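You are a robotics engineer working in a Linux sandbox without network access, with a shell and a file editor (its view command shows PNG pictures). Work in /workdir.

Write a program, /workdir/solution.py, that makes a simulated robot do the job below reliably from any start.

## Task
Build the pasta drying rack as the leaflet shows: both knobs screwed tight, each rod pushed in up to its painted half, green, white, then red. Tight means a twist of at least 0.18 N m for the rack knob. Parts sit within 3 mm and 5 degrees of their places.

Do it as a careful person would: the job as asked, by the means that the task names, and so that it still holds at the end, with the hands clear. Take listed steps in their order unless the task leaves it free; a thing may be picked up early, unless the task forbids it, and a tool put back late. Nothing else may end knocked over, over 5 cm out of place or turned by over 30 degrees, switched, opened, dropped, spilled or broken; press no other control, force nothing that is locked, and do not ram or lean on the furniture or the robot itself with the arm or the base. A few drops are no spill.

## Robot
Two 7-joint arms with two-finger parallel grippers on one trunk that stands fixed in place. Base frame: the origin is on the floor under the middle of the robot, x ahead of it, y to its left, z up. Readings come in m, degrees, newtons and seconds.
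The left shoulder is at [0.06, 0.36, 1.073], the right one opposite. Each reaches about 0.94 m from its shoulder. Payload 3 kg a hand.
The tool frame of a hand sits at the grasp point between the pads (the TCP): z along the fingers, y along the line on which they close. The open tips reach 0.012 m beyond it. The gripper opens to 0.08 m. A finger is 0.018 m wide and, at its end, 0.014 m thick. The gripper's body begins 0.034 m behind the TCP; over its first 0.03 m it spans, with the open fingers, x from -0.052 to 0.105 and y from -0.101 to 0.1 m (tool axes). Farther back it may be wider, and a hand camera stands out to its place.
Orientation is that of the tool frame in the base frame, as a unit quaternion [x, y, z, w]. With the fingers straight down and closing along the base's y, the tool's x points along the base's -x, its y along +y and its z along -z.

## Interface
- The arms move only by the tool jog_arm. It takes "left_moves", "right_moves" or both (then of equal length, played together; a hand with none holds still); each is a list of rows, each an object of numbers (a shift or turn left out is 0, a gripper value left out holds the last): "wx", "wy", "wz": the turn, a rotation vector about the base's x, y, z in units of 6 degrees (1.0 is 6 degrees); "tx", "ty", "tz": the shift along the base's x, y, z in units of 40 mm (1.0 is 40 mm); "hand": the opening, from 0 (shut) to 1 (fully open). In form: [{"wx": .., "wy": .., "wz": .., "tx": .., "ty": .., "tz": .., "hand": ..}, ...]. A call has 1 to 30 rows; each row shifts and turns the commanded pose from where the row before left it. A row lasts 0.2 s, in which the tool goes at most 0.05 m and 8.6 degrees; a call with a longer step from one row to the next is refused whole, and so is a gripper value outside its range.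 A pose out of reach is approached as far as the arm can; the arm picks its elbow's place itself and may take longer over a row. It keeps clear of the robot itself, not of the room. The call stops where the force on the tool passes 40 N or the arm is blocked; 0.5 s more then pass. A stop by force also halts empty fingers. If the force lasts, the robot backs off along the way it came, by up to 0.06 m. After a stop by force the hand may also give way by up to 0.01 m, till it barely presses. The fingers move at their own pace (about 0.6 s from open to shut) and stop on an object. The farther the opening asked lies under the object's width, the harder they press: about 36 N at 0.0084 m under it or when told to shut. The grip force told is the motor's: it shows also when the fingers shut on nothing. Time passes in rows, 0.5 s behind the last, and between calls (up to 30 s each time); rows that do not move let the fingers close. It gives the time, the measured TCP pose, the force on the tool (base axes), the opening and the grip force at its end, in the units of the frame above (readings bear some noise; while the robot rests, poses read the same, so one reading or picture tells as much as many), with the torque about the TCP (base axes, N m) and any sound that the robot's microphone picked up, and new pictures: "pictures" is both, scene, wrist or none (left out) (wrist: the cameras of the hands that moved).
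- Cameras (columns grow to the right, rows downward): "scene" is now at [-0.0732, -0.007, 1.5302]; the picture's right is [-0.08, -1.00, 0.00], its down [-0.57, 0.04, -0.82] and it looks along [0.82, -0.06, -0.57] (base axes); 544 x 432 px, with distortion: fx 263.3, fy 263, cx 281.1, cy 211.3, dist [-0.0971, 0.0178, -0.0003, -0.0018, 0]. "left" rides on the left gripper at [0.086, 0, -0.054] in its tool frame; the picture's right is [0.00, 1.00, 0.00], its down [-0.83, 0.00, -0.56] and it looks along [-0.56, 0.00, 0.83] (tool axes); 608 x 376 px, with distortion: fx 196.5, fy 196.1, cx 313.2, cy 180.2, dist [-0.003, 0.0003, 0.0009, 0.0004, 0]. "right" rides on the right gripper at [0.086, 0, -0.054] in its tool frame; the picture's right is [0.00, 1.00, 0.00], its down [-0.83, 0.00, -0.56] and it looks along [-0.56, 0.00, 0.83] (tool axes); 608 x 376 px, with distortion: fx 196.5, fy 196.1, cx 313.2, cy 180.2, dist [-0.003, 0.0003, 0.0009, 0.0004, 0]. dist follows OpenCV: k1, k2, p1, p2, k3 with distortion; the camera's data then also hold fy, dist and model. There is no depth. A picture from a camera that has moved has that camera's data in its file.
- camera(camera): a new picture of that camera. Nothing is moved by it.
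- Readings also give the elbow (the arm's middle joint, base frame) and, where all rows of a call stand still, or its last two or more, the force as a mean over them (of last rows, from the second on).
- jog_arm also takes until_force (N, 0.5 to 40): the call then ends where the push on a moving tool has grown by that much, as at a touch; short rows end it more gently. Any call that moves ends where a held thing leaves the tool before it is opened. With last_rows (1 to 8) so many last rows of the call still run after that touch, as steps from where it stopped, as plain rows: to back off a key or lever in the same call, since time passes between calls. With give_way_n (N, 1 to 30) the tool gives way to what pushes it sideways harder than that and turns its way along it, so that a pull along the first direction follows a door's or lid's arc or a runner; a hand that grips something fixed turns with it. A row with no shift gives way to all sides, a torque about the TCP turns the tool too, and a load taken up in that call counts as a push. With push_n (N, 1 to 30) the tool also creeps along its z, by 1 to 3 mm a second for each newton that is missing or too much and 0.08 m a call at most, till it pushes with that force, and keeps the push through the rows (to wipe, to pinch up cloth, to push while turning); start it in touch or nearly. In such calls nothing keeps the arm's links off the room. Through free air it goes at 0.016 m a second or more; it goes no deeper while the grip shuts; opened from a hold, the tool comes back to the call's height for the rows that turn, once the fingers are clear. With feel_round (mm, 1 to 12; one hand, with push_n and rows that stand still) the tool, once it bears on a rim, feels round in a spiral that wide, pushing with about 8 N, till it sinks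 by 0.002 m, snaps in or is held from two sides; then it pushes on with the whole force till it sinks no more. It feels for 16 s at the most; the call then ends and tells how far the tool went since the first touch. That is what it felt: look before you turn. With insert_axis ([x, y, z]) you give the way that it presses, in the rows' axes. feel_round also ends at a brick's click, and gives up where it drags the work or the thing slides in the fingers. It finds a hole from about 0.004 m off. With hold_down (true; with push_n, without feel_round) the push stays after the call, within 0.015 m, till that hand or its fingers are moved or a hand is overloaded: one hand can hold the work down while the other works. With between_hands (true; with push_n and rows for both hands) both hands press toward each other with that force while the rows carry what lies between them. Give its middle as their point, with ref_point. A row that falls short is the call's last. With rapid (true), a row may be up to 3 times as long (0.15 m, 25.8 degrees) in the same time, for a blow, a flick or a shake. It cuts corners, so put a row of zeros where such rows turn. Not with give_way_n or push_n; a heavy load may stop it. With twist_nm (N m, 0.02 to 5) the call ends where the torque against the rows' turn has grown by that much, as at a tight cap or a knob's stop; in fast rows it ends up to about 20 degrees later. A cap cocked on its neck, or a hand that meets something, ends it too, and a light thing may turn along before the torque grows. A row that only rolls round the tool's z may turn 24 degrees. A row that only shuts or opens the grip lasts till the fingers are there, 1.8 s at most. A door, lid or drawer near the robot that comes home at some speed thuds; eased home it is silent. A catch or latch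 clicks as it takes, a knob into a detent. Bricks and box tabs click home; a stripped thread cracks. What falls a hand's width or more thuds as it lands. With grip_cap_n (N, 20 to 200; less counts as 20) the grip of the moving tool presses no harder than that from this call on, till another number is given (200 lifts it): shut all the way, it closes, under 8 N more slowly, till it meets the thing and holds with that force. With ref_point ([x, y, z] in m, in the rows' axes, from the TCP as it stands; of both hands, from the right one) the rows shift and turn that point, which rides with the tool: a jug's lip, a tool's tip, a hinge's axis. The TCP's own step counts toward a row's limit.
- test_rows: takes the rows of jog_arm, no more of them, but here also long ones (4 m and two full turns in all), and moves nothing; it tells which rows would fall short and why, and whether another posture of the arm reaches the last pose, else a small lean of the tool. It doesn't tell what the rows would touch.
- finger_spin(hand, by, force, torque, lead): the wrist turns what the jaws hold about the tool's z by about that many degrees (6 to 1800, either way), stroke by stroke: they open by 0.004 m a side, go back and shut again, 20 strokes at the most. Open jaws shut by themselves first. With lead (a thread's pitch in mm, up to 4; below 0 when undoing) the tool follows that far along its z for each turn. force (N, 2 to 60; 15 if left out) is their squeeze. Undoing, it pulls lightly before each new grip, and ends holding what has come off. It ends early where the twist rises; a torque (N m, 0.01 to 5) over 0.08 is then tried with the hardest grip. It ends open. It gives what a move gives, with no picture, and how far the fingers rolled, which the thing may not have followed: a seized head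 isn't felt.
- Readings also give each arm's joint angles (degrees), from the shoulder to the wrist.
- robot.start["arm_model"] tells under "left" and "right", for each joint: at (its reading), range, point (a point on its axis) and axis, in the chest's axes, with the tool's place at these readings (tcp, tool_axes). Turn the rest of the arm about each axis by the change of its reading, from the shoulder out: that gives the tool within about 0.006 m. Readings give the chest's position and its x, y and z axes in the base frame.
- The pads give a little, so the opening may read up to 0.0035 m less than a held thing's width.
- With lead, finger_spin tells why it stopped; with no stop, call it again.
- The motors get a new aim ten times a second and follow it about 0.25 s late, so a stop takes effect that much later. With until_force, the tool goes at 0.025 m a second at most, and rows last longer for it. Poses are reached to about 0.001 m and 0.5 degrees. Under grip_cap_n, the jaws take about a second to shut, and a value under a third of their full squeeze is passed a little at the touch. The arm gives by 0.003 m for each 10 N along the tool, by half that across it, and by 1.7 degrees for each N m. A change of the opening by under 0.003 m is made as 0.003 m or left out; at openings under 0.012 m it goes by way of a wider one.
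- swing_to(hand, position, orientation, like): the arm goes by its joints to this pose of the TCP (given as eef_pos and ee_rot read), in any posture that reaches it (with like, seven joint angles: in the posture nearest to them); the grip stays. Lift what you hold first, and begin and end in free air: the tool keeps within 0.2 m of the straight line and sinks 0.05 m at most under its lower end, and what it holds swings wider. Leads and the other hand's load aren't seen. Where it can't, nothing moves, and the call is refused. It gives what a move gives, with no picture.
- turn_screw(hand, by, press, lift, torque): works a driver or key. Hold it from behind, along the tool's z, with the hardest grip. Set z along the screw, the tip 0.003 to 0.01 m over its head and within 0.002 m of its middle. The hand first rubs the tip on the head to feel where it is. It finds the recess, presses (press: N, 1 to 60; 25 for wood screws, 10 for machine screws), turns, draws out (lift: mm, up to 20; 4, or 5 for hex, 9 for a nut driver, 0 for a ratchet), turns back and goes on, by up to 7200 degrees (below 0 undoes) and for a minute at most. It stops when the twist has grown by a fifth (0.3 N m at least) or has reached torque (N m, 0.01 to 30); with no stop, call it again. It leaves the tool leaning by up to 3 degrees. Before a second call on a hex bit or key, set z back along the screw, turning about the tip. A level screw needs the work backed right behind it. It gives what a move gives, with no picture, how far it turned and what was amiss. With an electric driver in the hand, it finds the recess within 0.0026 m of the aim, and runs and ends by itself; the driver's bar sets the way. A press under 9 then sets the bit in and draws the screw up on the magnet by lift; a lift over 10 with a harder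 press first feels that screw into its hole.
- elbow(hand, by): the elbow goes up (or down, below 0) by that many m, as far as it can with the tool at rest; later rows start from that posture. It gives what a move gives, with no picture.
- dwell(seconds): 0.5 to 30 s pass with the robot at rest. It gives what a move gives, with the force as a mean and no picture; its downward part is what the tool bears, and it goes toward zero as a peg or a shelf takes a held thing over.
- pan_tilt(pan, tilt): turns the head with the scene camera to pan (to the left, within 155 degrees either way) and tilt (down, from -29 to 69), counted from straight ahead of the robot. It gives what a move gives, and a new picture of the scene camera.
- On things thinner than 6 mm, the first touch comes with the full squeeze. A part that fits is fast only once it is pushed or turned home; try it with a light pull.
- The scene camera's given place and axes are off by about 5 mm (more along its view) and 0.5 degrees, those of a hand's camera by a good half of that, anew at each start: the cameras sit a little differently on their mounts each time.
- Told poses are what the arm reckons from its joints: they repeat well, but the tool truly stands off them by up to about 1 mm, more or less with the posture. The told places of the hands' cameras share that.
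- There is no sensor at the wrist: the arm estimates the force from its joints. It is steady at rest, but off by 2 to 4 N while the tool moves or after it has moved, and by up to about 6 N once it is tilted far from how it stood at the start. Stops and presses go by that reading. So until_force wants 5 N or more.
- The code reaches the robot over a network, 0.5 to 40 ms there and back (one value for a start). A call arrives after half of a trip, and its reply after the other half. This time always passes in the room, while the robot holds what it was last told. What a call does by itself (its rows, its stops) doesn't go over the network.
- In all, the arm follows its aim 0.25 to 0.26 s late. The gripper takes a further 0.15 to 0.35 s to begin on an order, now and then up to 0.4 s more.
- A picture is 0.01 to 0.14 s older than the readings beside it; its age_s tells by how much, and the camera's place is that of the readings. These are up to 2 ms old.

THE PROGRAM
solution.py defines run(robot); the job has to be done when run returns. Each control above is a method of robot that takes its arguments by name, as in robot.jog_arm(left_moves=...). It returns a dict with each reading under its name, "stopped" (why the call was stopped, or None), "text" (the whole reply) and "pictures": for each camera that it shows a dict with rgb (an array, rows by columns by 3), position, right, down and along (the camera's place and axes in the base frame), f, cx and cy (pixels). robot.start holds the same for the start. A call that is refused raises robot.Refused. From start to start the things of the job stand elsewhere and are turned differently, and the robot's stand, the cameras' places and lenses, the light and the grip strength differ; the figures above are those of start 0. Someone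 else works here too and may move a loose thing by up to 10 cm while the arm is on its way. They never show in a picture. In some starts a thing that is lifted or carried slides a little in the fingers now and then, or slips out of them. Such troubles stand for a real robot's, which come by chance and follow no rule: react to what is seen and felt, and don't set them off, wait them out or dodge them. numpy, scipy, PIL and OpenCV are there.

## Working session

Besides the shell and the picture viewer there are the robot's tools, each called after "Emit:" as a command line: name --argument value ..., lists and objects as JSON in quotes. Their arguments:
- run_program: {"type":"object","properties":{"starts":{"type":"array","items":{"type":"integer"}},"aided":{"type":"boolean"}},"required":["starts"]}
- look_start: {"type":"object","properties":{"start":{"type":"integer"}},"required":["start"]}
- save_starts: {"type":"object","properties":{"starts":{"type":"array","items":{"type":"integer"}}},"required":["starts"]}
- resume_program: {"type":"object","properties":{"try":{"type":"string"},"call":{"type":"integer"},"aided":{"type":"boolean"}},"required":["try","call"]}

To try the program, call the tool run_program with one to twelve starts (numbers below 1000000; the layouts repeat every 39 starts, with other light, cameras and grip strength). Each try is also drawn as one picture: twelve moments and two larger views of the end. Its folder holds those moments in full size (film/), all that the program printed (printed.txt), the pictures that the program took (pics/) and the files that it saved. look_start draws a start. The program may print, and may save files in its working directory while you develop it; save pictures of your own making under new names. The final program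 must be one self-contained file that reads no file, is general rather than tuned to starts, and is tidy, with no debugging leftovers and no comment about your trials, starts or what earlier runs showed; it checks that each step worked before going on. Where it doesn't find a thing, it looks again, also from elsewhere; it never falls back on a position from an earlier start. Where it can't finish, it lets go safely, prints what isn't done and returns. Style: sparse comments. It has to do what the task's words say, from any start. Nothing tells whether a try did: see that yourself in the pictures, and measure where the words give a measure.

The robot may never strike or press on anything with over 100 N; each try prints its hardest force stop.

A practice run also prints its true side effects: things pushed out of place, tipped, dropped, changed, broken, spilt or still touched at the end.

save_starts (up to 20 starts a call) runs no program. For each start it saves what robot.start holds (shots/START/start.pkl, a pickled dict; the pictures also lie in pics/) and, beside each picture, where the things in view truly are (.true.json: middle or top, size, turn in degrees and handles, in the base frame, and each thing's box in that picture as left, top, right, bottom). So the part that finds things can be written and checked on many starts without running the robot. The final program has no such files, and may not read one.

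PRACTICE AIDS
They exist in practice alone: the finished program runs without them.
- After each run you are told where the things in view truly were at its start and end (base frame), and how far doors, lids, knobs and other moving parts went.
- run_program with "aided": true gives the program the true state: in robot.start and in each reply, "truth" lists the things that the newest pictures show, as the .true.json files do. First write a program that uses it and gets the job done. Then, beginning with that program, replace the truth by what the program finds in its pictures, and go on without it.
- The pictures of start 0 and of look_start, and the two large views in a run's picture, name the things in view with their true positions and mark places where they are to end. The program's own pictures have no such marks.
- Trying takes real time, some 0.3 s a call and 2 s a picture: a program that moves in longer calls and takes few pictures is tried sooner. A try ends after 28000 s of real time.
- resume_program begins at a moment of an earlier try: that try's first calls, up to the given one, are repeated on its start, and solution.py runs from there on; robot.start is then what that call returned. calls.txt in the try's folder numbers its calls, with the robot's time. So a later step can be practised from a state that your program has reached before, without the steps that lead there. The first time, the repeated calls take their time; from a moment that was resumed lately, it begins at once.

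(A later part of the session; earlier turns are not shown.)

```bash
cd /workdir && sed -n 285,528p src/e_job.py
```

```text
    def best_of(self, views, part, starts):
        tries = []
        for part.pose in starts:
            fit(views, [part], self.scene, [Freedom([part], (6, 6, 6, 5, 5, 5))])
            tries.append((self.evidence(views, part), part.pose))
        share, part.pose = max(tries, key=lambda tried: tried[0])
        return share

    def spot(self, views, part, around, reach):
        """Searches the pictures for a part that lies loose at, under or near a pose. Gives the evidence."""
        for view in views:
            view.set_aside(self.besides(part))
        starts, parts = [around], self.besides(part, self.base, *self.boards)
        for lying, floor in itertools.product(part.kind.lies, (0, BOARD_TOP, BASE_TOP, PEDESTAL_TOP)):
            rest = raised(lying, TABLE + floor)
            starts += search(views, part.solids, rest, place(around), reach, range(0, 360, 5), parts, [self.base])
            starts.append(raised(level(around), -around[2, 3]) @ rest)
        self.best_of(views, part, starts)
        return self.best_of(views, part, [part.pose] + part.look_alikes())

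    def look_close(self, part):
        """Views of a stray part from two sides, as near as the things around it allow."""
        centre, size = part.outline().mean(0), np.ptp(part.outline(), axis=0).max()
        arm, views = self.take_turn(centre), []
        for side in (-1, 1):
            for yaw, lean in ((50, 0), (35, 25), (20, 0), (20, 45)):
                tool = tool_pose(centre, arm.bearing(centre) + side * yaw, lean) @ move(-(0.045 + size / 2) * Z)
                if way := self.way_to(arm, part, inverse(part.pose) @ tool, part.pose):
                    turning, descent = way
                    arm.go(*turning, descent[0])
                    arm.feel(*descent[1:])
                    views.append(arm.look())
                    arm.go(*descent[::-1], turning[-1], step=0.03)
                    break
        return views

    def seek(self, part):
        """Looks for a stray part in its slot, in its seat, where it was last, and to either side."""
        last = raised(part.pose, 2 - part.pose[2, 3])
        spots = [(part.home, part.tray), (part.goal, self.rack), (last, None)]
        spots.sort(key=lambda spot: norm(place(spot[0] - last)[:2]) if spot[1] else 0.15)
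        for pose, group in spots + [(self.base.pose @ move(-0.06, y, 0), None) for y in (0.32, -0.32)]:
            part.pose = last
            views = self.look_down(place(pose))
            for other in self.groups:
                self.align(views, other, (3, 3, 0, 0, 0, 0.7), need=0.8)
            if group is self.rack and part.kind is ROD_KIND:
                with contextlib.suppress(Failed):
                    return self.rod_gap(views, part)
            elif group:
                self.locate(views, group)
                part.pose = pose = part.goal if group is self.rack else part.home
                if self.align(views, [part], (4, 4, 3, 1, 1, 1), 12, 0.7) and part.distance(pose) < 0.009:
                    return self.regroup(part, group)
            if (self.spot(views, part, pose, 0.2) > 0.4
                    and self.spot(views + self.look_close(part), part, part.pose, 0.12) > SEEN):
                return
        part.pose = last
        raise Failed('a part is lost')

    def hand_is_clear(self, opening, tools, part):
        """Whether the hand touches nothing but this part at these poses."""
        hand, others = Thing(gripper(round(opening, 3)), None), self.besides(part)
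        for hand.pose in tools:
            if hand.outline()[:, 2].min() < TABLE + 0.002 or hand.meets(*others):
                return False
        return True

    def is_clear(self, part, hold, opening, tools):
        """Whether the open hand, and the part in it, touch nothing at these poses of the tool."""
        load, others = Thing(part.solids, inverse(hold)), self.besides(part, part.tray[0])
        if not self.hand_is_clear(opening, tools, part) or load.meets(Thing(gripper(round(opening, 3)), np.eye(4))):
            return False
        return not any(Thing(part.solids, raised(tool @ load.pose, 0.005)).meets(*others) for tool in tools)

    def way_to(self, arm, part, hold, pose, shut=False):
        """A free way for the arm to the part in this pose, from above or from the front, if there is one."""
        tool, opening = pose @ hold, 0 if shut else part.width(hold) + PLAY
        if (tool[2, 2] < 0.05 and arm.spare(tool, tool @ move(-0.04 * Z)) > 0.008
                and self.is_clear(part, hold, opening, [tool])):
            for back in (0, 0.1, 0.2):
                turning, descent = arm.approach(tool, back)
                way = descent[::-1] + turning[-1:]
                if (arm.spare(*way) > 0.008 and self.is_clear(part, hold, opening, path(way))
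                        and arm.can_go(turning + descent)):
                    return turning, descent
        return None

    def free_places(self, part):
        """The ways to set a part down on a free spot, from some of which it tips over by itself."""
        spots, places = sorted(self.free_spots, key=lambda spot: norm(place(spot) - place(part.home))), []
        for rest, spot in itertools.product(part.kind.rests, spots):
            points = part.outline(rest)
            places.append(spot @ move(-np.r_[points.mean(0)[:2], points[:, 2].min()]) @ rest)
        return places

    def takes(self, part, backs, tilt):
        """The ways to grip a stray part as it lies: the arm, the hold, the like pose that it refers to, the cost."""
        for (rank, grip), side, lean, back in itertools.product(
                enumerate(part.kind.grips), SIDES, range(-60, 61, 10), backs):
            hold = move(grip) @ side @ tool_pose((0, 0, 0), 0, lean) @ move(-back * Z)
            opening = part.width(hold) + PLAY
            if opening < 0.05 and part.contains(apply(part.pose @ hold, [0.0045 * Z])):
                for pose in (part.pose @ twin for twin in part.kind.twins):
                    tool = pose @ hold
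                    if abs(tool[2, 1]) < tilt and tool[2, 2] < -0.45 and self.is_clear(part, hold, opening, [tool]):
                        cost = awkward(tool) + abs(tool[2, 1]) + 20 * back + 0.03 * rank
                        yield from ((arm, hold, pose, cost) for arm in self.arms)

    def plan_retrieval(self, part, places):
        """The arm, the part's pose, the hold, the way, and the place to take it to, which is None for its seat."""
        seat = [None] * (part.kind is POST_KIND or part.kind is RAIL_KIND)
        # A shallow or slanting grip comes last, and only has to hold as far as a free spot.
        for targets, backs, tilt in ((seat + [part.home] + places, (0, 0.003, 0.006), 0.2),
                                     (places, (0, 0.003, 0.006, 0.01, 0.014), 0.5)):
            takes, blocked = list(self.takes(part, backs, tilt)), set()
            for target in targets:
                end = raised(part.goal, 0.04) if target is None else target
                for index in np.argsort([cost + 0.35 * awkward(end @ hold) for _, hold, _, cost in takes]):
                    arm, hold, pose, _ = takes[index]
                    if index in blocked or (target is None and arm is self.right):
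                        continue
                    if self.way_to(arm, part, hold, end):
                        if way := self.way_to(arm, part, hold, pose):
                            return arm, pose, hold, way, target
                        blocked.add(index)
        return None

    def shifts(self, part):
        """The pushes that may free a part: toward the robot, or to the left along itself, as far as there is room."""
        spine, others = part.spine() - 0.008 * Z, self.besides(part)
        length = unit((spine[-1] - spine[0]) * [1, 1, 0])
        for way, most in ((-X, 0.05), (np.copysign(1, length[1]) * length, 0.2)):
            steps = np.arange(0.022, most, 0.004)
            yield way * next((s for s in steps if any(thing.contains(spine + s * way) for thing in others)), most)

    def plan_push(self, part):
        """The arm, its way down behind a part that cannot be gripped, and where its shut fingers are to go then."""
        for shift, point, rise, arm in itertools.product(
                self.shifts(part), part.spine()[[10, 6, 14, 2, 18]], np.arange(0.003, 0.026, 0.003), self.arms):
            way, bearing = unit(shift), arm.bearing(point)
            across = np.degrees(np.arctan2(way[1], way[0]))
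            for yaw, lean in [(across + yaw, 0) for yaw in range(0, 360, 90)] + [(bearing, n) for n in (20, 40, 55)]:
                tool = tool_pose(point + rise * Z, yaw, lean)
                if not part.contains(apply(tool, [0.005 * Z])):
                    continue
                while part.meets(Thing(gripper(0), move(0.004 * way) @ tool)) or part.contains([place(tool)]):
                    tool = move(-0.003 * way) @ tool
                end = move(shift + 0.005 * way) @ tool
                if arm.spare(end) > 0.008 and self.hand_is_clear(0, path([tool, end]), part):
                    if found := self.way_to(arm, part, inverse(part.pose) @ tool, part.pose, shut=True):
                        return arm, found, end
        raise Failed('a part lies where it cannot be taken')

    def push(self, part):
        if self.pushes[part] == 3:
            raise Failed('a part does not come free')
        arm, (turning, descent), end = self.plan_push(part)
        self.pushes[part] += 1
        arm.go(*turning, descent[0], opening=0)
        arm.feel(*descent[1:])
        arm.go(end, step=0.004, until_force=12)
        arm.slide(0.005 * unit(place(descent[-1]) - place(end)) + 0.003 * Z)
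        arm.feel(*arm.approach(arm.aim, descent[2][0, 3] - descent[1][0, 3])[1][2::-1])
        arm.park()

    def retrieve(self, part):
        """Finds a stray part, and takes it on toward its seat or back to its slot, if need be by way of a free spot."""
        places = self.free_places(part)
        for _ in range(6):
            self.seek(part)
            if part in part.tray + self.rack:
                return
            for arm in self.arms:
                arm.park(10)
            if not (plan := self.plan_retrieval(part, places)):
                self.push(part)
                continue
            arm, part.pose, hold, (turning, descent), target = plan
            places = [other for other in places if other is not target]
            *wide, narrow = part.width(hold) + PLAY * np.array([3, 2, 1])
            opening = next((opening for opening in wide if self.is_clear(part, hold, opening, path(descent))), narrow)
            arm.go(*turning, descent[0], opening=opening)
            arm.feel(*descent[1:3])
            self.pick(arm, part, hold, opening, (2, 2, 2, 1, 1, 1), 0.045 * part.pose[2, :3])
            arm.feel(*descent[2::-1])
            arm.go(*turning[::-1])
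            if target is None:
                arm.go(*arm.approach(part.goal @ hold)[0])
                return
            self.lay_down(arm, target)
        raise Failed('a part does not stay in its slot')

    def lay_down(self, arm, target=None):
        """Sets the held part down, in its slot if the hold allows it."""
        part, hold = arm.held, inverse(arm.grip)
        if target is None:
            places = [part.home] + self.free_places(part)
            target = next((pose for pose in places if self.way_to(arm, part, hold, pose)), part.home)
        in_slot = np.allclose(target, part.home)
        self.other(arm).park()
        turning, descent = self.way_to(arm, part, hold, target) or arm.approach(target @ hold)
        arm.go(*turning, descent[0])
        arm.feel(*descent[1:3])
        views = [arm.look()]
        if in_slot and self.align(views, part.tray, (3, 3, 0, 0, 0, 0.7)):
            target = part.home
        with contextlib.suppress(Failed):
            self.see_grip(arm, views)
        for nudge in NUDGES[1:] + [2 * nudge for nudge in NUDGES[2:]]:
            arm.bring(raised(part.pose, 0.005), move(nudge) @ raised(target, 0.04), step=0.01)
            arm.press(-0.043 * Z, 6)
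            if part.pose[2, 3] - target[2, 3] < 0.02:
                break
        arm.release(arm.opening + PLAY)
        arm.park()

    # ---- base, posts and rail

    def draw_base_near(self):
        """Draws the base by its collar toward the robot until the rail can be set on it."""
        arm = self.left
        hold = tool_pose((0, SOCKET_Y, COLLAR_TOP + 0.001), -180, -15)

        def lacking():
            return 0.004 - arm.spare(raised(self.rail.goal, 0.046) @ RAIL_HOLD)

        self.overview()
        if lacking() < 0.003:
            return
        way = [tool_pose(place(self.base.pose) + at, yaw, lean)
               for at, yaw, lean in (((-0.2, 0.06, 0.32), -60, 0), ((-0.14, 0.06, 0.3), -180, -15))]
        arm.go(*way, self.base.pose @ move(-0.02, -0.02, 0.1) @ hold, opening=0.056)
        self.locate([arm.look()], self.rack, FAINT)
        arm.go(raised(self.base.pose @ hold, 0.04))
        arm.feel(self.base.pose @ hold)
        arm.shut_on(self.base.width(hold))
        self.base.pose = move(place(self.base.pose) - 1.05 * lacking() * X)
        arm.go(self.base.pose @ hold, step=0.004, spin=1)
        arm.fingers(0.056)
        arm.go(raised(arm.aim, 0.04), *way[::-1])
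        self.overview()
        if lacking() > 0.004:
            raise Failed('the base is still out of reach')
```

```bash
cd /workdir && cat hook4.py; cat mk.sh; cat ed.py; cat q3.py
```

```text
# ---- practice hook: longer last strokes, with and without a grip cap; the knob's width against the hand's yaw
def _build(self):
    S = list(self.steps())
    for name, *step in S[:5]:
        assert self.attempt(*step)
    for knob in self.knobs:
        assert self.attempt(self.set_knob, knob)
        arm = max(self.arms, key=lambda arm: self.sweep(arm, knob)[0] + 20 * arm.side)
        widest, lean, first = self.sweep(arm, knob)
        def at(yaw): return tool_pose(apply(knob.goal, KNOB_GRIP * Z), first - yaw, lean)
        def angle(tag):
            T = SPY.r.camera(camera=arm.name)['truth']
            k = min((t for t in T if t['name'] == 'rack knob'), key=lambda t: norm(np.array(t['centre']) - place(knob.goal))); R = [t['yaw'] for t in T if t['name'] == 'rack rail']
            say('ANGLE', tag, k['yaw'], R); print(tag, '%.0f/%.0f' % (k['yaw'] - (R[0] + 90 if R else 0), R[0] + 90 if R else 99), end=' ')
        print('lean', lean, 'w%.0f' % widest, end=' '); angle('old')
        y0 = max(widest / 2 - 22, 0)
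        arm.go(at(widest / 2) @ move(-0.04 * Z), at(widest / 2), at(y0), step=0.02)
        def long(cap):
            arm.jog([{'hand': 0}], grip_cap_n=cap)
            free = arm.jog(arm.rows([swung(arm.aim, place(arm.aim), -44)], spin=2), twist_nm=0.65)
            F = self.state[arm.name + '_finger_force']
            arm.jog([{'hand': 0.6}] + arm.rows([at(y0)], spin=20), rapid=True); angle('F%.0f' % F + '*' * (not free))
        long(28); long(28)
        if knob is self.knobs[1]:
            O = []
            for yaw in range(0, 48, 4):
                arm.go(at(y0 + yaw), opening=0.04); arm.fingers(0); O.append(arm.opening * 1000); arm.fingers(0.04)
            say('WIDTHS', fm(O)); arm.go(at(y0), opening=0.048); angle('probed')
        long(200)
        arm.go(at(widest / 2), at(widest / 2) @ move(-0.04 * Z)); self.knob_gap(arm, knob); print()
    arm.withdraw()
Job.build = _build
#!/bin/bash
cd /workdir; cat src/[a-z]_*.py > solution.py
[ "$1" = final ] || cat devlog.py >> solution.py
python3 -m py_compile solution.py && wc -l solution.py
def sub(path, a, b):
    path='/workdir/src/'+path; s=open(path).read(); assert s.count(a)==1,(path,a,s.count(a)); open(path,'w').write(s.replace(a,b))
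def between(path, a, b, new):
    path='/workdir/src/'+path; s=open(path).read(); i=s.index(a); j=s.index(b,i) if b else len(s); open(path,'w').write(s[:i]+new+s[j:])
# final knob strokes: twist readings, stops; true overshoot and rack turn
import sys,glob,re,pickle,numpy as np
for d in sorted(glob.glob(f'runs/{sys.argv[1]}_start*')):
    L=open(d+'/log.txt').read().split('\n'); S=[]; prev=99; gaps=[]
    for l in L:
        m=re.match(r'\d+ t\d+ ([lr]) \S*stroke .*Tz (\S+) o(\S+) q',l)
        if m:
            op=float(m.group(3))
            if op<40 and prev<40: S.append((float(m.group(2)),'asked' in l)); h=m.group(1)
            prev=op
        m=re.match(r'(\d+) look \w+ set_knob/knob_gap',l)
        if m:
            T=pickle.load(open(f'{d}/snap_{int(m.group(1)):03d}.pkl','rb'))['truth'] or []
            st=([t['yaw'] for t in T if t['name']=='rack rail'],sorted((t['centre'][1],t['yaw']) for t in T if t['name']=='rack knob' and t['centre'][2]>.99))
            if S and st[0] and first[0]:
                y,a=first[1][-1]; b=min(st[1],key=lambda k:abs(k[0]-y))[1]; r=st[0][0]-first[0][0]
                print(d[-3:],h,len(S),'over %3.0f rack %2.0f'%((a+40+r-b+180)%360-180,r),'free %.2f'%np.median([s[0] for s in S]),' '.join('%.2f%s'%(t,'*'*s) for t,s in S[-8:]))
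            S=[]; first=st
```

```bash
cd /workdir && d=$(ls -d runs/033_start* | head -1); echo $d; grep -n "long" $d/log.txt | tail -12 | cut -c1-220; grep -n "stroke" $d/log.txt | tail -6 | cut -c1-220; cat devlog.py
```

```text
runs/033_start104
268:248 t470 l _build/long [851.9 44.5 1006.6] e [-0.8 0.4 0.6] [0.1 -0.3 17.6] F [-6 -1 3] Tz 0.3 o31.4 q [33 47 -15 72 12 28 1] stopped in row 15 (left hand): the torque grew by the amount asked; the commanded pose is 
269:249 t472 l _build/long [852.4 44.5 1006.3] e [-0.3 0.4 0.3] [0.0 0.1 -0.0] F [-4 0 4] Tz -0.1 o48.3 q [44 54 -33 65 7 38 36] 
305:273 t505 l set_knob/start_knob [925.3 315.8 1014.6] e [-0.2 -0.4 5.3] [0.0 -0.3 -0.1] F [-2 1 2] Tz -0.07 o31.0 q [-3 56 14 49 -26 52 31] stopped in row 7 (left hand): the force on the tool changed by as much as was 
420:385 t756 l _build/long [926.2 314.1 1005.5] e [0.3 -0.0 -0.5] [-0.2 -0.2 -0.2] F [-4 -1 1] Tz 0.07 o30.7 q [3 51 1 62 -22 35 35] 
421:386 t762 l _build/long [926.1 313.4 1005.5] e [0.2 -0.7 -0.5] [-0.3 -0.1 0.1] F [-6 -0 3] Tz 0.27 o31.0 q [-18 56 33 61 -14 37 -23] 
422:387 t764 l _build/long [925.8 315.2 1005.9] e [-0.1 1.1 -0.1] [-0.2 -0.2 -0.2] F [-4 2 1] Tz -0.16 o48.0 q [3 51 2 62 -23 35 36] 
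424:388 t766 l _build/long [925.8 313.9 1006.0] e [-0.1 -0.2 0.0] [0.0 -0.2 -0.1] F [-4 2 2] Tz -0.09 o30.7 q [3 51 2 62 -23 36 36] 
425:389 t772 l _build/long [926.4 313.0 1006.4] e [0.5 -1.1 0.4] [0.1 -0.2 0.1] F [-5 -2 4] Tz 0.28 o31.0 q [-17 56 31 61 -13 37 -24] 
426:390 t774 l _build/long [925.9 315.5 1005.8] e [0.0 1.4 -0.2] [-0.1 0.1 0.0] F [-2 2 3] Tz -0.06 o48.0 q [2 51 3 62 -24 36 36] 
467:428 t825 l _build/long [926.3 314.2 1005.9] e [0.4 0.1 -0.1] [-0.0 -0.1 -0.1] F [-3 2 2] Tz -0.13 o31.0 q [3 51 1 62 -22 36 35] 
468:429 t828 l _build/long [925.8 313.7 1005.6] e [-0.1 -0.4 -0.4] [0.1 -0.2 36.6] F [-4 -1 4] Tz -0.04 o30.7 q [-0 50 6 64 -21 33 26] stopped in row 5 (left hand): the torque grew by the amount asked; the commanded pose
469:430 t829 l _build/long [926.2 314.9 1006.4] e [0.3 0.8 0.4] [-0.1 0.3 0.3] F [-3 1 3] Tz -0.08 o47.7 q [3 51 1 62 -22 36 35] 
407:374 t738 l set_knob/stroke [925.6 314.7 1006.1] e [0.2 -0.4 0.1] [0.2 -0.0 -0.0] F [-4 2 -0] Tz -0.23 o31.0 q [9 56 -5 51 -26 50 57] 
408:375 t741 l set_knob/stroke [924.8 314.6 1006.4] e [-0.6 -0.5 0.4] [0.0 -0.1 4.3] F [-3 -0 1] Tz -0.08 o30.7 q [5 52 -0 59 -26 40 46] stopped in row 8 (left hand): the torque grew by the amount asked; the commanded po
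409:376 t743 l set_knob/stroke [925.2 315.7 1005.6] e [-0.2 0.6 -0.4] [-0.2 -0.2 0.1] F [-3 2 0] Tz -0.17 o47.7 q [9 56 -5 52 -26 49 57] 
410:377 t744 l set_knob/stroke [925.1 315.2 1006.1] e [-0.3 0.1 0.1] [-0.2 -0.2 0.1] F [-2 1 1] Tz -0.12 o31.0 q [9 56 -5 52 -26 49 57] 
411:378 t747 l set_knob/stroke [925.3 314.8 1006.2] e [-0.1 -0.3 0.2] [0.1 -0.2 0.6] F [-3 2 1] Tz 0.22 o30.4 q [4 51 1 61 -25 38 42] 
412:379 t749 l set_knob/stroke [925.5 315.2 1006.1] e [0.1 0.1 0.1] [0.2 -0.0 0.1] F [-2 2 2] Tz -0.11 o47.4 q [9 56 -6 51 -26 50 57] 

# ======================================================== development logging
import pickle, time, traceback, sys
def say(*a):
    with open('log.txt', 'a') as f: print(*a, file=f)
def fm(v, k=1): return '[' + ' '.join(('%.' + str(k) + 'f') % x for x in v) + ']'
class Spy:
    def __init__(s, robot): s.r = robot; s.start = robot.start; s.n = 0; s.last = robot.start; s.truth = {}; s.Refused = robot.Refused; s.job = None
    def where(s):
        f = sys._getframe(2); out = []
        while f:
            if isinstance(f.f_locals.get('self'), Job) and f.f_code.co_name not in ('call', 'attempt', 'build'): out.append(f.f_code.co_name)
            f = f.f_back
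        return '/'.join(out[::-1][-2:])
    def __getattr__(s, name):
        def f(**kw):
            L = getattr(s.r, name)(**kw); s.n += 1; tag = s.where()
            if name == 'test_rows':
                if 'every row' not in L['text']: say(s.n, 'test', L['text'][:150])
                return L
            if name == 'camera':
                h = kw['camera']; p = dict(L['pictures'][h]); p.update(cam=h, tag=tag, n=s.n, truth=L.get('truth'))
                p['state'] = {k: v for k, v in s.last.items() if k not in ('pictures', 'arm_model', 'truth')}
                p['png'] = cv2.imencode('.png', p.pop('rgb'))[1]
                j = s.job; p['mount'] = getattr(j, h).mount; p['scene'] = [(label(t), t.pose) for t in j.scene]
                pickle.dump(p, open('snap_%03d.pkl' % s.n, 'wb'))
                if L.get('truth'): s.truth = L['truth']
                say(s.n, 'look', h, tag)
                return L
            s.last = L
            if name == 'dwell': return L
            h = kw.get('hand') or ('left' if 'left_moves' in kw else 'right')
            known = ('t:', 'left_', 'right_', 'chest', 'head', 'left joints allow', 'right joints allow')
            extra = ' | '.join(l for l in L['text'].split('\n') if not l.startswith(known))
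            aim = getattr(s.job, h).aim; R = np.eye(4); R[:3, :3] = Rotation.from_quat(L[h + '_ee_rot']).as_matrix(); p = np.array(L[h + '_eef_pos'])
            say(s.n, 't%.0f' % L['t'], h[0], tag, fm(p * 1000), 'e', fm((p - place(aim)) * 1000), fm(rotation_between(aim, R)), 'F', fm(L[h + '_contact_force'], 0),
                'Tz', L[h + '_wrist_torque'][2], 'o%.1f' % (L[h + '_opening'] * 1000), 'q', fm(L[h + '_joint angles'], 0), extra)
            return L
        return f
def label(t):
    for k, v in dict(base=BASE, post=POST, rail=RAIL, knob=KNOB, green=ROD[GREEN], white=ROD[WHITE], red=ROD[RED], rod=ROD[OTHER], pboard=POST_BOARD, rboard=RAIL_BOARD, dboard=ROD_BOARD).items():
        if t.solids is v: return k
TRUE = dict(base='pasta rack base', post='rack post', rail='rack rail', knob='rack knob', green='green drying rod', white='white drying rod', red='red drying rod', rod='white drying rod', pboard='post board', rboard='rail board', dboard='rod board')
def error(t):
    k = label(t); T = [x for x in SPY.truth if x['name'] == TRUE[k]]
    c = apply(t.pose, Z * dict(post=0.1145, knob=0.0135).get(k, 0))
    if not T: return fm(c * 1000, 0) + ' %.1f' % heading(t.pose)
    x = min(T, key=lambda x: norm(np.array(x['centre']) - c)); d = (c - x['centre']) * 1000
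    if k == 'base' or 'board' in k: d = d[:2]
    return 'err' + fm(d) + ('' if k == 'knob' else ' %.1f' % ((heading(t.pose) - x['yaw'] - 90 + 45) % 90 - 45)) + (' tilt%d' % x['tilt'] if x['tilt'] % 90 else '')
_fit = fit
def fit(views, things, scene, freedoms, *a, **kw):
    if sys._getframe(1).f_code.co_name == 'best_of': return _fit(views, things, scene, freedoms, *a, **kw)
    t0 = time.process_time(); before = [t.pose for t in things]; r = _fit(views, things, scene, freedoms, *a, **kw)
    say('      fit %.1fs' % (time.process_time() - t0), '%.2f' % r, '; '.join('%s d%.1f %s' % (label(t), t.distance(b) * 1000, error(t)) for t, b in list(zip(things, before)) if t is things[0] or any(t is a.held for a in SPY.job.arms) or len(views) > 3 and 'board' in label(t)))
    return r
_init = Job.__init__
def _spy_init(self, robot): robot.job = self; _init(self, robot)
Job.__init__ = _spy_init
_failed = Failed.__init__
def _say_failed(self, *a): say('FAILED', *a); _failed(self, *a)
Failed.__init__ = _say_failed
_run = run
def run(robot):
    global SPY
    SPY = Spy(robot)
    try: _run(SPY)
    except Exception as e:
        say(traceback.format_exc()); print('CRASH', repr(e)[:100], 'at call', SPY.n)
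    for a in (SPY.job.left, SPY.job.right): say('mount', a.name, fm(place(a.mount) * 1000))
_spot = Job.spot
def _say_spot(self, views, part, *a):
    t0 = time.process_time(); r = _spot(self, views, part, *a); say('SPOT %.0fs' % (time.process_time() - t0), len(views), '%.2f' % r, error(part), 'z', fm(part.pose[:3, 2], 2)); return r
Job.spot = _say_spot
```

```bash
cd /workdir && cat q2.py; export OMP_NUM_THREADS=1; python3 q2.py 031 | cut -c1-220; grep -n -B8 -A12 "FAILED" runs/031_start308/log.txt | cut -c1-230 | head -90
```

```text
# lowest fit shares by context
import sys,glob,re,collections,numpy as np
S=collections.defaultdict(list)
for d in sorted(glob.glob(f'runs/{sys.argv[1]}_start*')):
    ctx=None;k=0;step=''
    for l in open(d+'/log.txt'):
        m=re.match(r'(\d+) look (\w+) (\S+)',l)
        if m: ctx=m.group(3); k=0; n=m.group(1); continue
        m=re.match(r'\d+ t\d+ [lr] (\S+)',l)
        if m:
            for w in('post','rail','knob','rod'):
                if w in m.group(1): step=w
        m=re.match(r'\s+fit \S+ (\S+) (\w+)',l)
        if m:
            name=m.group(2); name='rod' if name in('green','white','red') else name
            if k==0 or (name!=last): S[step,ctx,name,k==0].append((float(m.group(1)),d[-3:]+':'+n))
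            k+=1; last=name
for key,v in sorted(S.items()):
    v.sort()
    if len(v)>5 and 'face' not in key[1] or key[3] and len(v)>5: print(*key[:3],len(v),'med %.2f'%v[len(v)//2][0],' '.join('%.2f@%s'%x for x in v[:4]))
 <lambda>/draw_base_near base 7 med 0.80 0.71@300:25 0.72@298:25 0.75@296:25 0.80@301:25
 <lambda>/survey base 12 med 0.93 0.91@282:18 0.91@308:18 0.92@281:18 0.92@300:18
 <lambda>/survey base 12 med 0.97 0.73@289:6 0.91@286:6 0.95@296:6 0.97@282:6
 <lambda>/survey dboard 12 med 0.87 0.56@296:6 0.77@284:6 0.78@282:6 0.80@285:6
 <lambda>/survey dboard 12 med 0.95 0.92@289:18 0.94@281:18 0.94@285:18 0.94@286:18
 <lambda>/survey pboard 12 med 0.95 0.68@286:6 0.75@289:6 0.77@283:6 0.87@282:6
 <lambda>/survey rboard 12 med 0.95 0.62@289:6 0.77@286:6 0.89@296:6 0.93@282:6
 draw_base_near/overview base 19 med 0.98 0.93@298:34 0.95@301:34 0.96@284:22 0.96@286:22
 draw_base_near/overview pboard 12 med 0.98 0.96@283:22 0.96@285:22 0.97@281:22 0.97@282:34
knob line_up/gauge base 27 med 0.95 0.89@301:240 0.90@282:124 0.91@289:124 0.91@300:168
knob line_up/gauge base 28 med 0.91 0.48@308:124 0.61@308:182 0.77@308:137 0.81@284:112
knob line_up/gauge knob 27 med 0.96 0.83@296:124 0.86@300:168 0.88@300:313 0.91@296:222
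knob seek/look_down pboard 8 med 0.99 0.96@301:177 0.98@301:222 0.98@301:222 0.98@308:164
knob set_knob/knob_gap base 48 med 0.96 0.83@282:233 0.85@282:301 0.88@286:227 0.90@282:132
knob set_knob/knob_gap knob 48 med 1.00 0.80@308:190 0.82@285:182 0.86@285:209 0.89@301:452
knob start_knob/overview base 15 med 0.99 0.81@300:298 0.83@296:207 0.90@298:222 0.97@301:225
knob start_knob/overview pboard 15 med 1.00 0.99@286:119 0.99@286:230 0.99@301:225 0.99@308:167
knob start_knob/pick knob 27 med 0.81 0.55@308:171 0.58@281:138 0.60@284:101 0.60@308:113
post <lambda>/set_post post 24 med 0.94 0.92@286:31 0.93@283:31 0.93@285:56 0.93@289:43
post confirm/overview base 24 med 0.98 0.89@301:84 0.94@284:47 0.94@301:59 0.95@284:72
post confirm/overview pboard 12 med 0.99 0.97@300:81 0.98@282:59 0.98@286:47 0.98@308:59
post confirm/overview post 24 med 1.00 0.60@301:84 0.90@282:84 0.91@286:72 0.92@298:84
post confirm/overview rboard 12 med 0.99 0.99@281:72 0.99@283:72 0.99@285:72 0.99@286:72
post line_up/gauge base 24 med 0.97 0.94@282:76 0.95@284:64 0.95@296:51 0.95@298:76
post line_up/gauge base 24 med 0.95 0.88@282:76 0.90@308:76 0.91@284:64 0.92@285:64
post line_up/gauge post 24 med 0.99 0.97@283:64 0.97@308:76 0.98@282:76 0.98@286:64
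post set_post/pick post 25 med 0.97 0.90@289:38 0.94@281:51 0.94@300:85 0.95@296:38
rail <lambda>/set_rail rail 11 med 1.00 0.99@298:93 1.00@282:93 1.00@283:81 1.00@284:81
rail confirm/overview base 12 med 0.98 0.63@300:153 0.68@298:109 0.71@296:109 0.93@284:97
rail confirm/overview pboard 12 med 1.00 0.98@308:109 0.99@282:109 0.99@289:109 0.99@296:109
rail confirm/overview rail 12 med 0.99 0.97@296:109 0.98@282:109 0.99@281:134 0.99@284:97
rail line_up/gauge base 12 med 0.98 0.93@282:100 0.96@296:100 0.96@298:100 0.97@300:144
rail line_up/gauge base 12 med 0.98 0.89@282:100 0.94@298:100 0.96@296:100 0.97@300:144
rail line_up/gauge rail 12 med 0.98 0.96@286:88 0.96@289:100 0.97@281:125 0.97@285:88
rail set_rail/pick rail 13 med 1.00 0.98@300:132 0.99@283:76 1.00@281:76 1.00@282:88
rod enter_rod/has_entered base 84 med 0.93 0.58@300:449 0.63@300:482 0.64@289:453 0.67@296:387
rod fetch_rod/pick rod 84 med 0.98 0.54@285:467 0.55@282:506 0.56@296:513 0.56@300:598
rod has_entered/gauge base 84 med 0.90 0.76@300:486 0.78@300:453 0.79@296:391 0.80@300:585
rod has_entered/gauge base 84 med 0.88 0.72@300:585 0.76@289:566 0.77@300:453 0.78@282:493
rod has_entered/gauge rod 84 med 0.83 0.44@296:467 0.52@308:528 0.58@282:394 0.65@308:457
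rod line_up/gauge base 96 med 0.90 0.77@300:479 0.81@300:512 0.81@300:545 0.81@300:578
rod line_up/gauge base 96 med 0.87 0.75@300:578 0.76@282:486 0.78@282:519 0.78@300:479
rod line_up/gauge rod 96 med 0.89 0.53@296:460 0.56@308:521 0.60@300:545 0.60@308:450
rod set_rod/face_rod base 168 med 0.92 0.75@296:540 0.76@298:568 0.78@296:474 0.78@298:380
rod set_rod/fetch_rod dboard 84 med 0.94 0.86@298:449 0.87@281:459 0.87@300:395 0.87@301:593
rod set_rod/fetch_rod rod 84 med 0.95 0.65@281:467 0.72@286:455 0.77@281:401 0.77@285:406
132-120 t176 l start_knob/line_up [833.9 -103.3 1028.3] e [0.6 3.3 -0.6] [0.0 0.1 0.3] F [-3 2 -1] Tz 0.06 o30.8 q [51 68 -46 43 32 41 16] 
133-122 look left line_up/gauge
134-124 look right line_up/gauge
135-      fit 0.2s 0.48 base d4.2 err[2.0 1.6] 0.2
136-      fit 0.2s 0.48 base d4.4 err[2.0 1.7] 0.1
137-      fit 0.2s 0.42 base d9.9 err[3.6 -31.8] 2.4
138-      fit 0.2s 0.48 base d6.0 err[2.1 1.6] 0.2
139-      fit 0.2s 0.21 base d8.2 err[6.3 -73.2] 0.5
140:FAILED the rack or a board is not to be seen
141-125 t181 r <lambda> [739.8 -309.0 1078.2] e [0.0 0.0 0.0] [0.0 0.0 0.0] F [-2 2 -2] Tz -0.13 o79.9 q [-4 16 2 104 47 51 -91] 
142-126 t182 r <lambda> [727.0 -331.6 1108.8] e [-0.5 -0.1 -0.1] [0.0 0.0 0.0] F [-2 4 -2] Tz -0.21 o79.9 q [-6 12 1 104 46 55 -91] 
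143-127 t184 r <lambda> [479.6 -500.6 1099.7] e [-0.4 -0.6 -0.3] [0.3 -0.3 -0.2] F [-1 1 -1] Tz -0.02 o79.9 q [-26 -20 7 135 3 64 -21] 
144-128 t186 l <lambda> [832.6 -103.2 1098.4] e [-0.9 0.8 -0.5] [0.0 -0.0 -0.1] F [-3 -0 0] Tz -0.08 o30.8 q [44 70 -45 25 30 54 19] 
145-129 t190 l <lambda> [480.4 498.2 1101.3] e [0.4 -1.8 1.3] [-0.2 0.1 0.1] F [-3 2 1] Tz -0.2 o30.8 q [53 -44 -59 132 -37 77 12] 
146-130 t193 l <lambda> [480.5 500.3 1100.0] e [0.5 0.3 0.0] [-0.1 -0.1 0.3] F [-4 1 0] Tz 0.07 o30.8 q [-5 -20 -12 135 -5 64 -14] 
147-131 t196 l set_knob/start_knob [772.0 -107.4 1049.2] e [-1.3 -0.8 0.3] [0.3 0.1 -0.4] F [-4 1 1] Tz -0.02 o30.8 q [28 42 6 75 -12 24 9] 
148-132 t199 r set_knob/start_knob [739.0 -308.9 1078.0] e [-0.3 0.6 0.0] [-0.1 0.3 0.1] F [-1 1 -1] Tz -0.01 o79.9 q [-12 16 10 104 44 50 -90] 
149-133 t200 l start_knob/line_up [831.9 -107.9 1030.6] e [-1.4 -1.3 1.7] [0.2 0.0 -0.5] F [-3 2 -0] Tz -0.11 o30.8 q [36 61 -7 43 -14 40 30] 
150-135 look left line_up/gauge
151-137 look right line_up/gauge
152-      fit 0.2s 0.77 base d5.3 err[2.7 2.3] 0.1
--
154-      fit 0.3s 0.96 base d2.5 err[0.7 1.8] 0.2; knob d0.3 err[0.3 1.6 0.6] tilt3
155-138 t203 l start_knob/line_up [833.8 -106.2 1032.0] e [-1.5 0.6 -1.1] [0.1 -0.1 -0.1] F [-2 0 0] Tz -0.06 o30.8 q [34 70 -6 25 -10 51 26] 
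156-140 look left line_up/gauge
157-142 look right line_up/gauge
158-      fit 0.2s 0.83 base d2.1 err[2.5 2.1] 0.3
159-      fit 0.0s 1.00 knob d0.4 err[-0.6 0.7 0.2]
160-      fit 0.3s 0.98 base d2.4 err[1.1 1.5] 0.1; knob d0.2 err[-0.8 0.7 0.2]
161-143 t207 l set_knob/start_knob [834.2 -106.0 1032.8] e [-1.6 1.2 7.1] [0.0 -0.6 0.1] F [-2 1 -1] Tz -0.09 o30.8 q [34 70 -6 25 -10 51 26] left hand out of reach, approached as far as the arm can: row 1 (row 1: the arm is stret
162:FAILED the left arm fell short
163-144 t208 r <lambda> [738.9 -308.7 1078.1] e [0.0 0.0 0.0] [0.0 0.0 0.0] F [0 3 -1] Tz -0.11 o79.9 q [-12 16 10 104 44 50 -90] 
164-145 t209 r <lambda> [726.7 -331.6 1108.3] e [-0.1 -0.2 -0.4] [-0.2 0.1 0.0] F [-1 2 -2] Tz -0.21 o79.9 q [-14 12 9 104 44 54 -90] 
165-146 t212 r <lambda> [480.6 -499.9 1099.8] e [0.6 0.1 -0.2] [0.0 0.0 0.0] F [-0 1 -1] Tz -0.08 o79.9 q [-34 -20 14 135 5 65 -23] 
166-147 t213 l <lambda> [831.8 -105.9 1049.0] e [-2.4 0.1 -53.8] [0.0 -0.0 -0.1] F [-3 3 -2] Tz -0.03 o30.8 q [34 71 -6 22 -10 54 26] left hand out of reach, approached as far as the arm can: row 2 (row 2: the arm is stretched; sh
167:FAILED the left arm fell short
168-148 t218 l <lambda> [481.2 501.2 1101.4] e [1.2 1.2 1.4] [0.3 0.1 0.1] F [-2 0 -2] Tz -0.01 o30.8 q [13 -22 -29 134 -12 66 -9] 
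169-151 t222 l <lambda>/lay_down [719.9 375.9 1071.4] e [0.5 2.0 1.4] [0.1 -0.1 0.4] F [-4 4 -1] Tz 0.04 o30.8 q [26 17 -39 105 54 60 -97] 
170-152 t231 l <lambda>/lay_down [720.1 375.2 859.7] e [0.7 1.3 -0.4] [-0.1 0.1 0.4] F [-3 1 1] Tz 0.06 o30.8 q [18 37 -28 107 74 50 -118] 
171-154 look left <lambda>/lay_down
172-      fit 0.1s 0.67 pboard d3.4 err[1.0 2.4] -0.1
173-      fit 0.0s 1.00 knob d1.3 err[-0.3 2.4 0.1] tilt1
174-155 t234 l <lambda>/lay_down [720.3 375.5 856.0] e [-0.2 -0.7 0.9] [0.0 0.0 0.1] F [-5 1 -1] Tz 0.22 o30.8 q [19 37 -28 107 74 50 -118] 
175-156 t236 l <lambda>/lay_down [720.4 375.2 815.8] e [-0.1 -1.0 3.7] [0.1 0.1 0.0] F [-5 4 -0] Tz 0.22 o30.8 q [18 42 -27 105 78 49 -121] stopped in row 11 (left hand): the force on the tool changed by as much as was asked; the 
176-157 t238 l <lambda>/lay_down [708.9 395.2 848.0] e [-0.1 -0.9 -0.5] [0.1 0.1 0.0] F [-6 2 -2] Tz 0.14 o38.9 q [18 37 -29 108 74 50 -121] 
177-158 t242 l <lambda>/lay_down [480.5 498.4 1100.2] e [0.5 -1.6 0.2] [-0.2 0.2 -0.0] F [-3 1 -1] Tz -0.01 o38.9 q [7 -21 -23 135 -9 65 -11] 
178-159 t245 l seek/look_down [637.2 435.5 1080.2] e [-1.0 0.6 0.2] [-0.0 0.3 -0.2] F [-2 2 -0] Tz -0.16 o38.9 q [14 6 -22 110 2 65 -44] 
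179-161 look left seek/look_down
```

```bash
cd /workdir && cat snaps.py | head -40; cat dev.py | head -60
```

```text
import pickle,glob,cv2,numpy as np,sys
def load(run,tags=None,cam=None):
    out=[]
    for f in sorted(glob.glob(f'/workdir/runs/{run}/snap_*.pkl'),key=lambda f:int(f.split('_')[-1][:-4])):
        p=pickle.load(open(f,'rb'))
        if (tags is None or p['tag'] in tags) and (cam is None or p['cam']==cam):
            p['rgb']=cv2.imdecode(p.pop('png'),1); out.append(p)
    return out
def sheet(ims,out='/workdir/v/m.png',cols=3,labels=None,scale=1):
    H=max(i.shape[0] for i in ims);W=max(i.shape[1] for i in ims);R=(len(ims)+cols-1)//cols
    S=np.zeros((R*H,cols*W,3),np.uint8)
    for k,i in enumerate(ims):
        i=np.ascontiguousarray(i).copy()
        if labels: cv2.putText(i,str(labels[k]),(4,14),0,0.5,(255,255,0),1)
        S[k//cols*H:k//cols*H+i.shape[0],k%cols*W:k%cols*W+i.shape[1]]=i
    if scale!=1: S=cv2.resize(S,None,fx=scale,fy=scale,interpolation=cv2.INTER_AREA if scale<1 else cv2.INTER_CUBIC)
    cv2.imwrite(out,S[...,::-1])
if __name__=='__main__':
    P=load(sys.argv[1],sys.argv[2].split(','))[:int(sys.argv[3]) if len(sys.argv)>3 else 9]
    sheet([p['rgb'] for p in P],labels=[f"{p['n']} {p['cam']} {p['tag']}" for p in P])
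import glob,pickle,json,sys,time
src=''.join(open(f).read() for f in sorted(glob.glob('/workdir/src/[a-z]_*.py')))
exec(compile(src,'solution','exec'))
np.set_printoptions(precision=2, suppress=True, linewidth=200)
from snaps import load,sheet
def true_things(truth):
    out={}
    for t in truth:
        n=t['name']; c=np.array(t['centre']); R=turn(Z,t['yaw']+90); s=None
        if n=='pasta rack base': s,dz=BASE,None
        elif n=='post board': s,dz=POST_BOARD,None
        elif n=='rail board': s,dz=RAIL_BOARD,None
        elif n=='rod board': s,dz=ROD_BOARD,None
        elif n=='rack post': s,dz=POST,-0.1145
        elif n=='rack rail': s,dz=RAIL,0
        elif n=='rack knob': s,dz=KNOB,-0.0135
        elif 'drying rod' in n: s,dz=ROD[dict(green=GREEN,white=WHITE,red=RED)[n.split()[0]]],0; R=R@turn(Y,90-t['tilt'])
        if s is None: continue
        if dz is None: c[2]=TABLE
        else: c[2]+=dz
        th=Thing(s,move(c)@R); th.name=n; th.true=th.pose.copy(); out.setdefault(n.replace('pasta ','').replace('rack ','').replace(' drying rod',''),[]).append(th)
    return out
def flat(T): return [t for v in T.values() for t in v]
def shot(i,cam):
    d=pickle.load(open(f'/workdir/shots/{i}/start.pkl','rb')); p=dict(d['pictures'][cam]); p['cam']=cam; p['state']=d
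    p['truth']=json.load(open(f'/workdir/shots/{i}/pics/000_{cam}.true.json'))['things']; return p
GREY=np.array([140,143,150],np.float32)
def draw(view,things,scene,z=2,box=None):
    im=cv2.resize(np.clip(view.image,0,255).astype(np.uint8),None,fx=z,fy=z,interpolation=cv2.INTER_CUBIC)
    for t in things:
        e=Edges(view,t,scene,3)
        if not len(e.points): continue
        best=e.score[:,3:10].max(1)
        for p,b,c in zip(e.pixels,best,e.clear):
            cv2.circle(im,tuple(np.rint(((p+.5)*z-.5)*16).astype(int)),14,((0,255,0) if b>0.2 else (255,0,0)) if c else ((0,200,255) if b>0.2 else (255,0,255)),-1,cv2.LINE_AA,4)
    return im if box is None else im[box[1]*z:box[3]*z,box[0]*z:box[2]*z]
def tool(st,h):
    P=move(st[h+'_eef_pos']); P[:3,:3]=Rotation.from_quat(st[h+'_ee_rot']).as_matrix(); return P
def delta(a,b):
    d=inverse(a)@b; return np.r_[d[:3,3]*1000,Rotation.from_matrix(d[:3,:3]).as_rotvec(degrees=True)]
NOM=np.eye(4); NOM[:3]=[[0,-0.8267,-0.5626,0.086],[1,0,0,0],[0,-0.5626,0.8267,-0.054]]
def mkview(p,mount=None,scene=(),grey=None):
    h=p['cam']; st=p['state']; hands=[Thing(gripper(st[k+'_opening']),tool(st,k)) for k in (h,'left' if h=='right' else 'right')]
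    v=View(p,tool(st,h)@(NOM if mount is None else mount),hands,scene,[] if grey is None else grey); v.tool=tool(st,h); v.h=h; v.truth=p['truth']; return v
def mount_of(v): return inverse(v.tool)@v.pose
```

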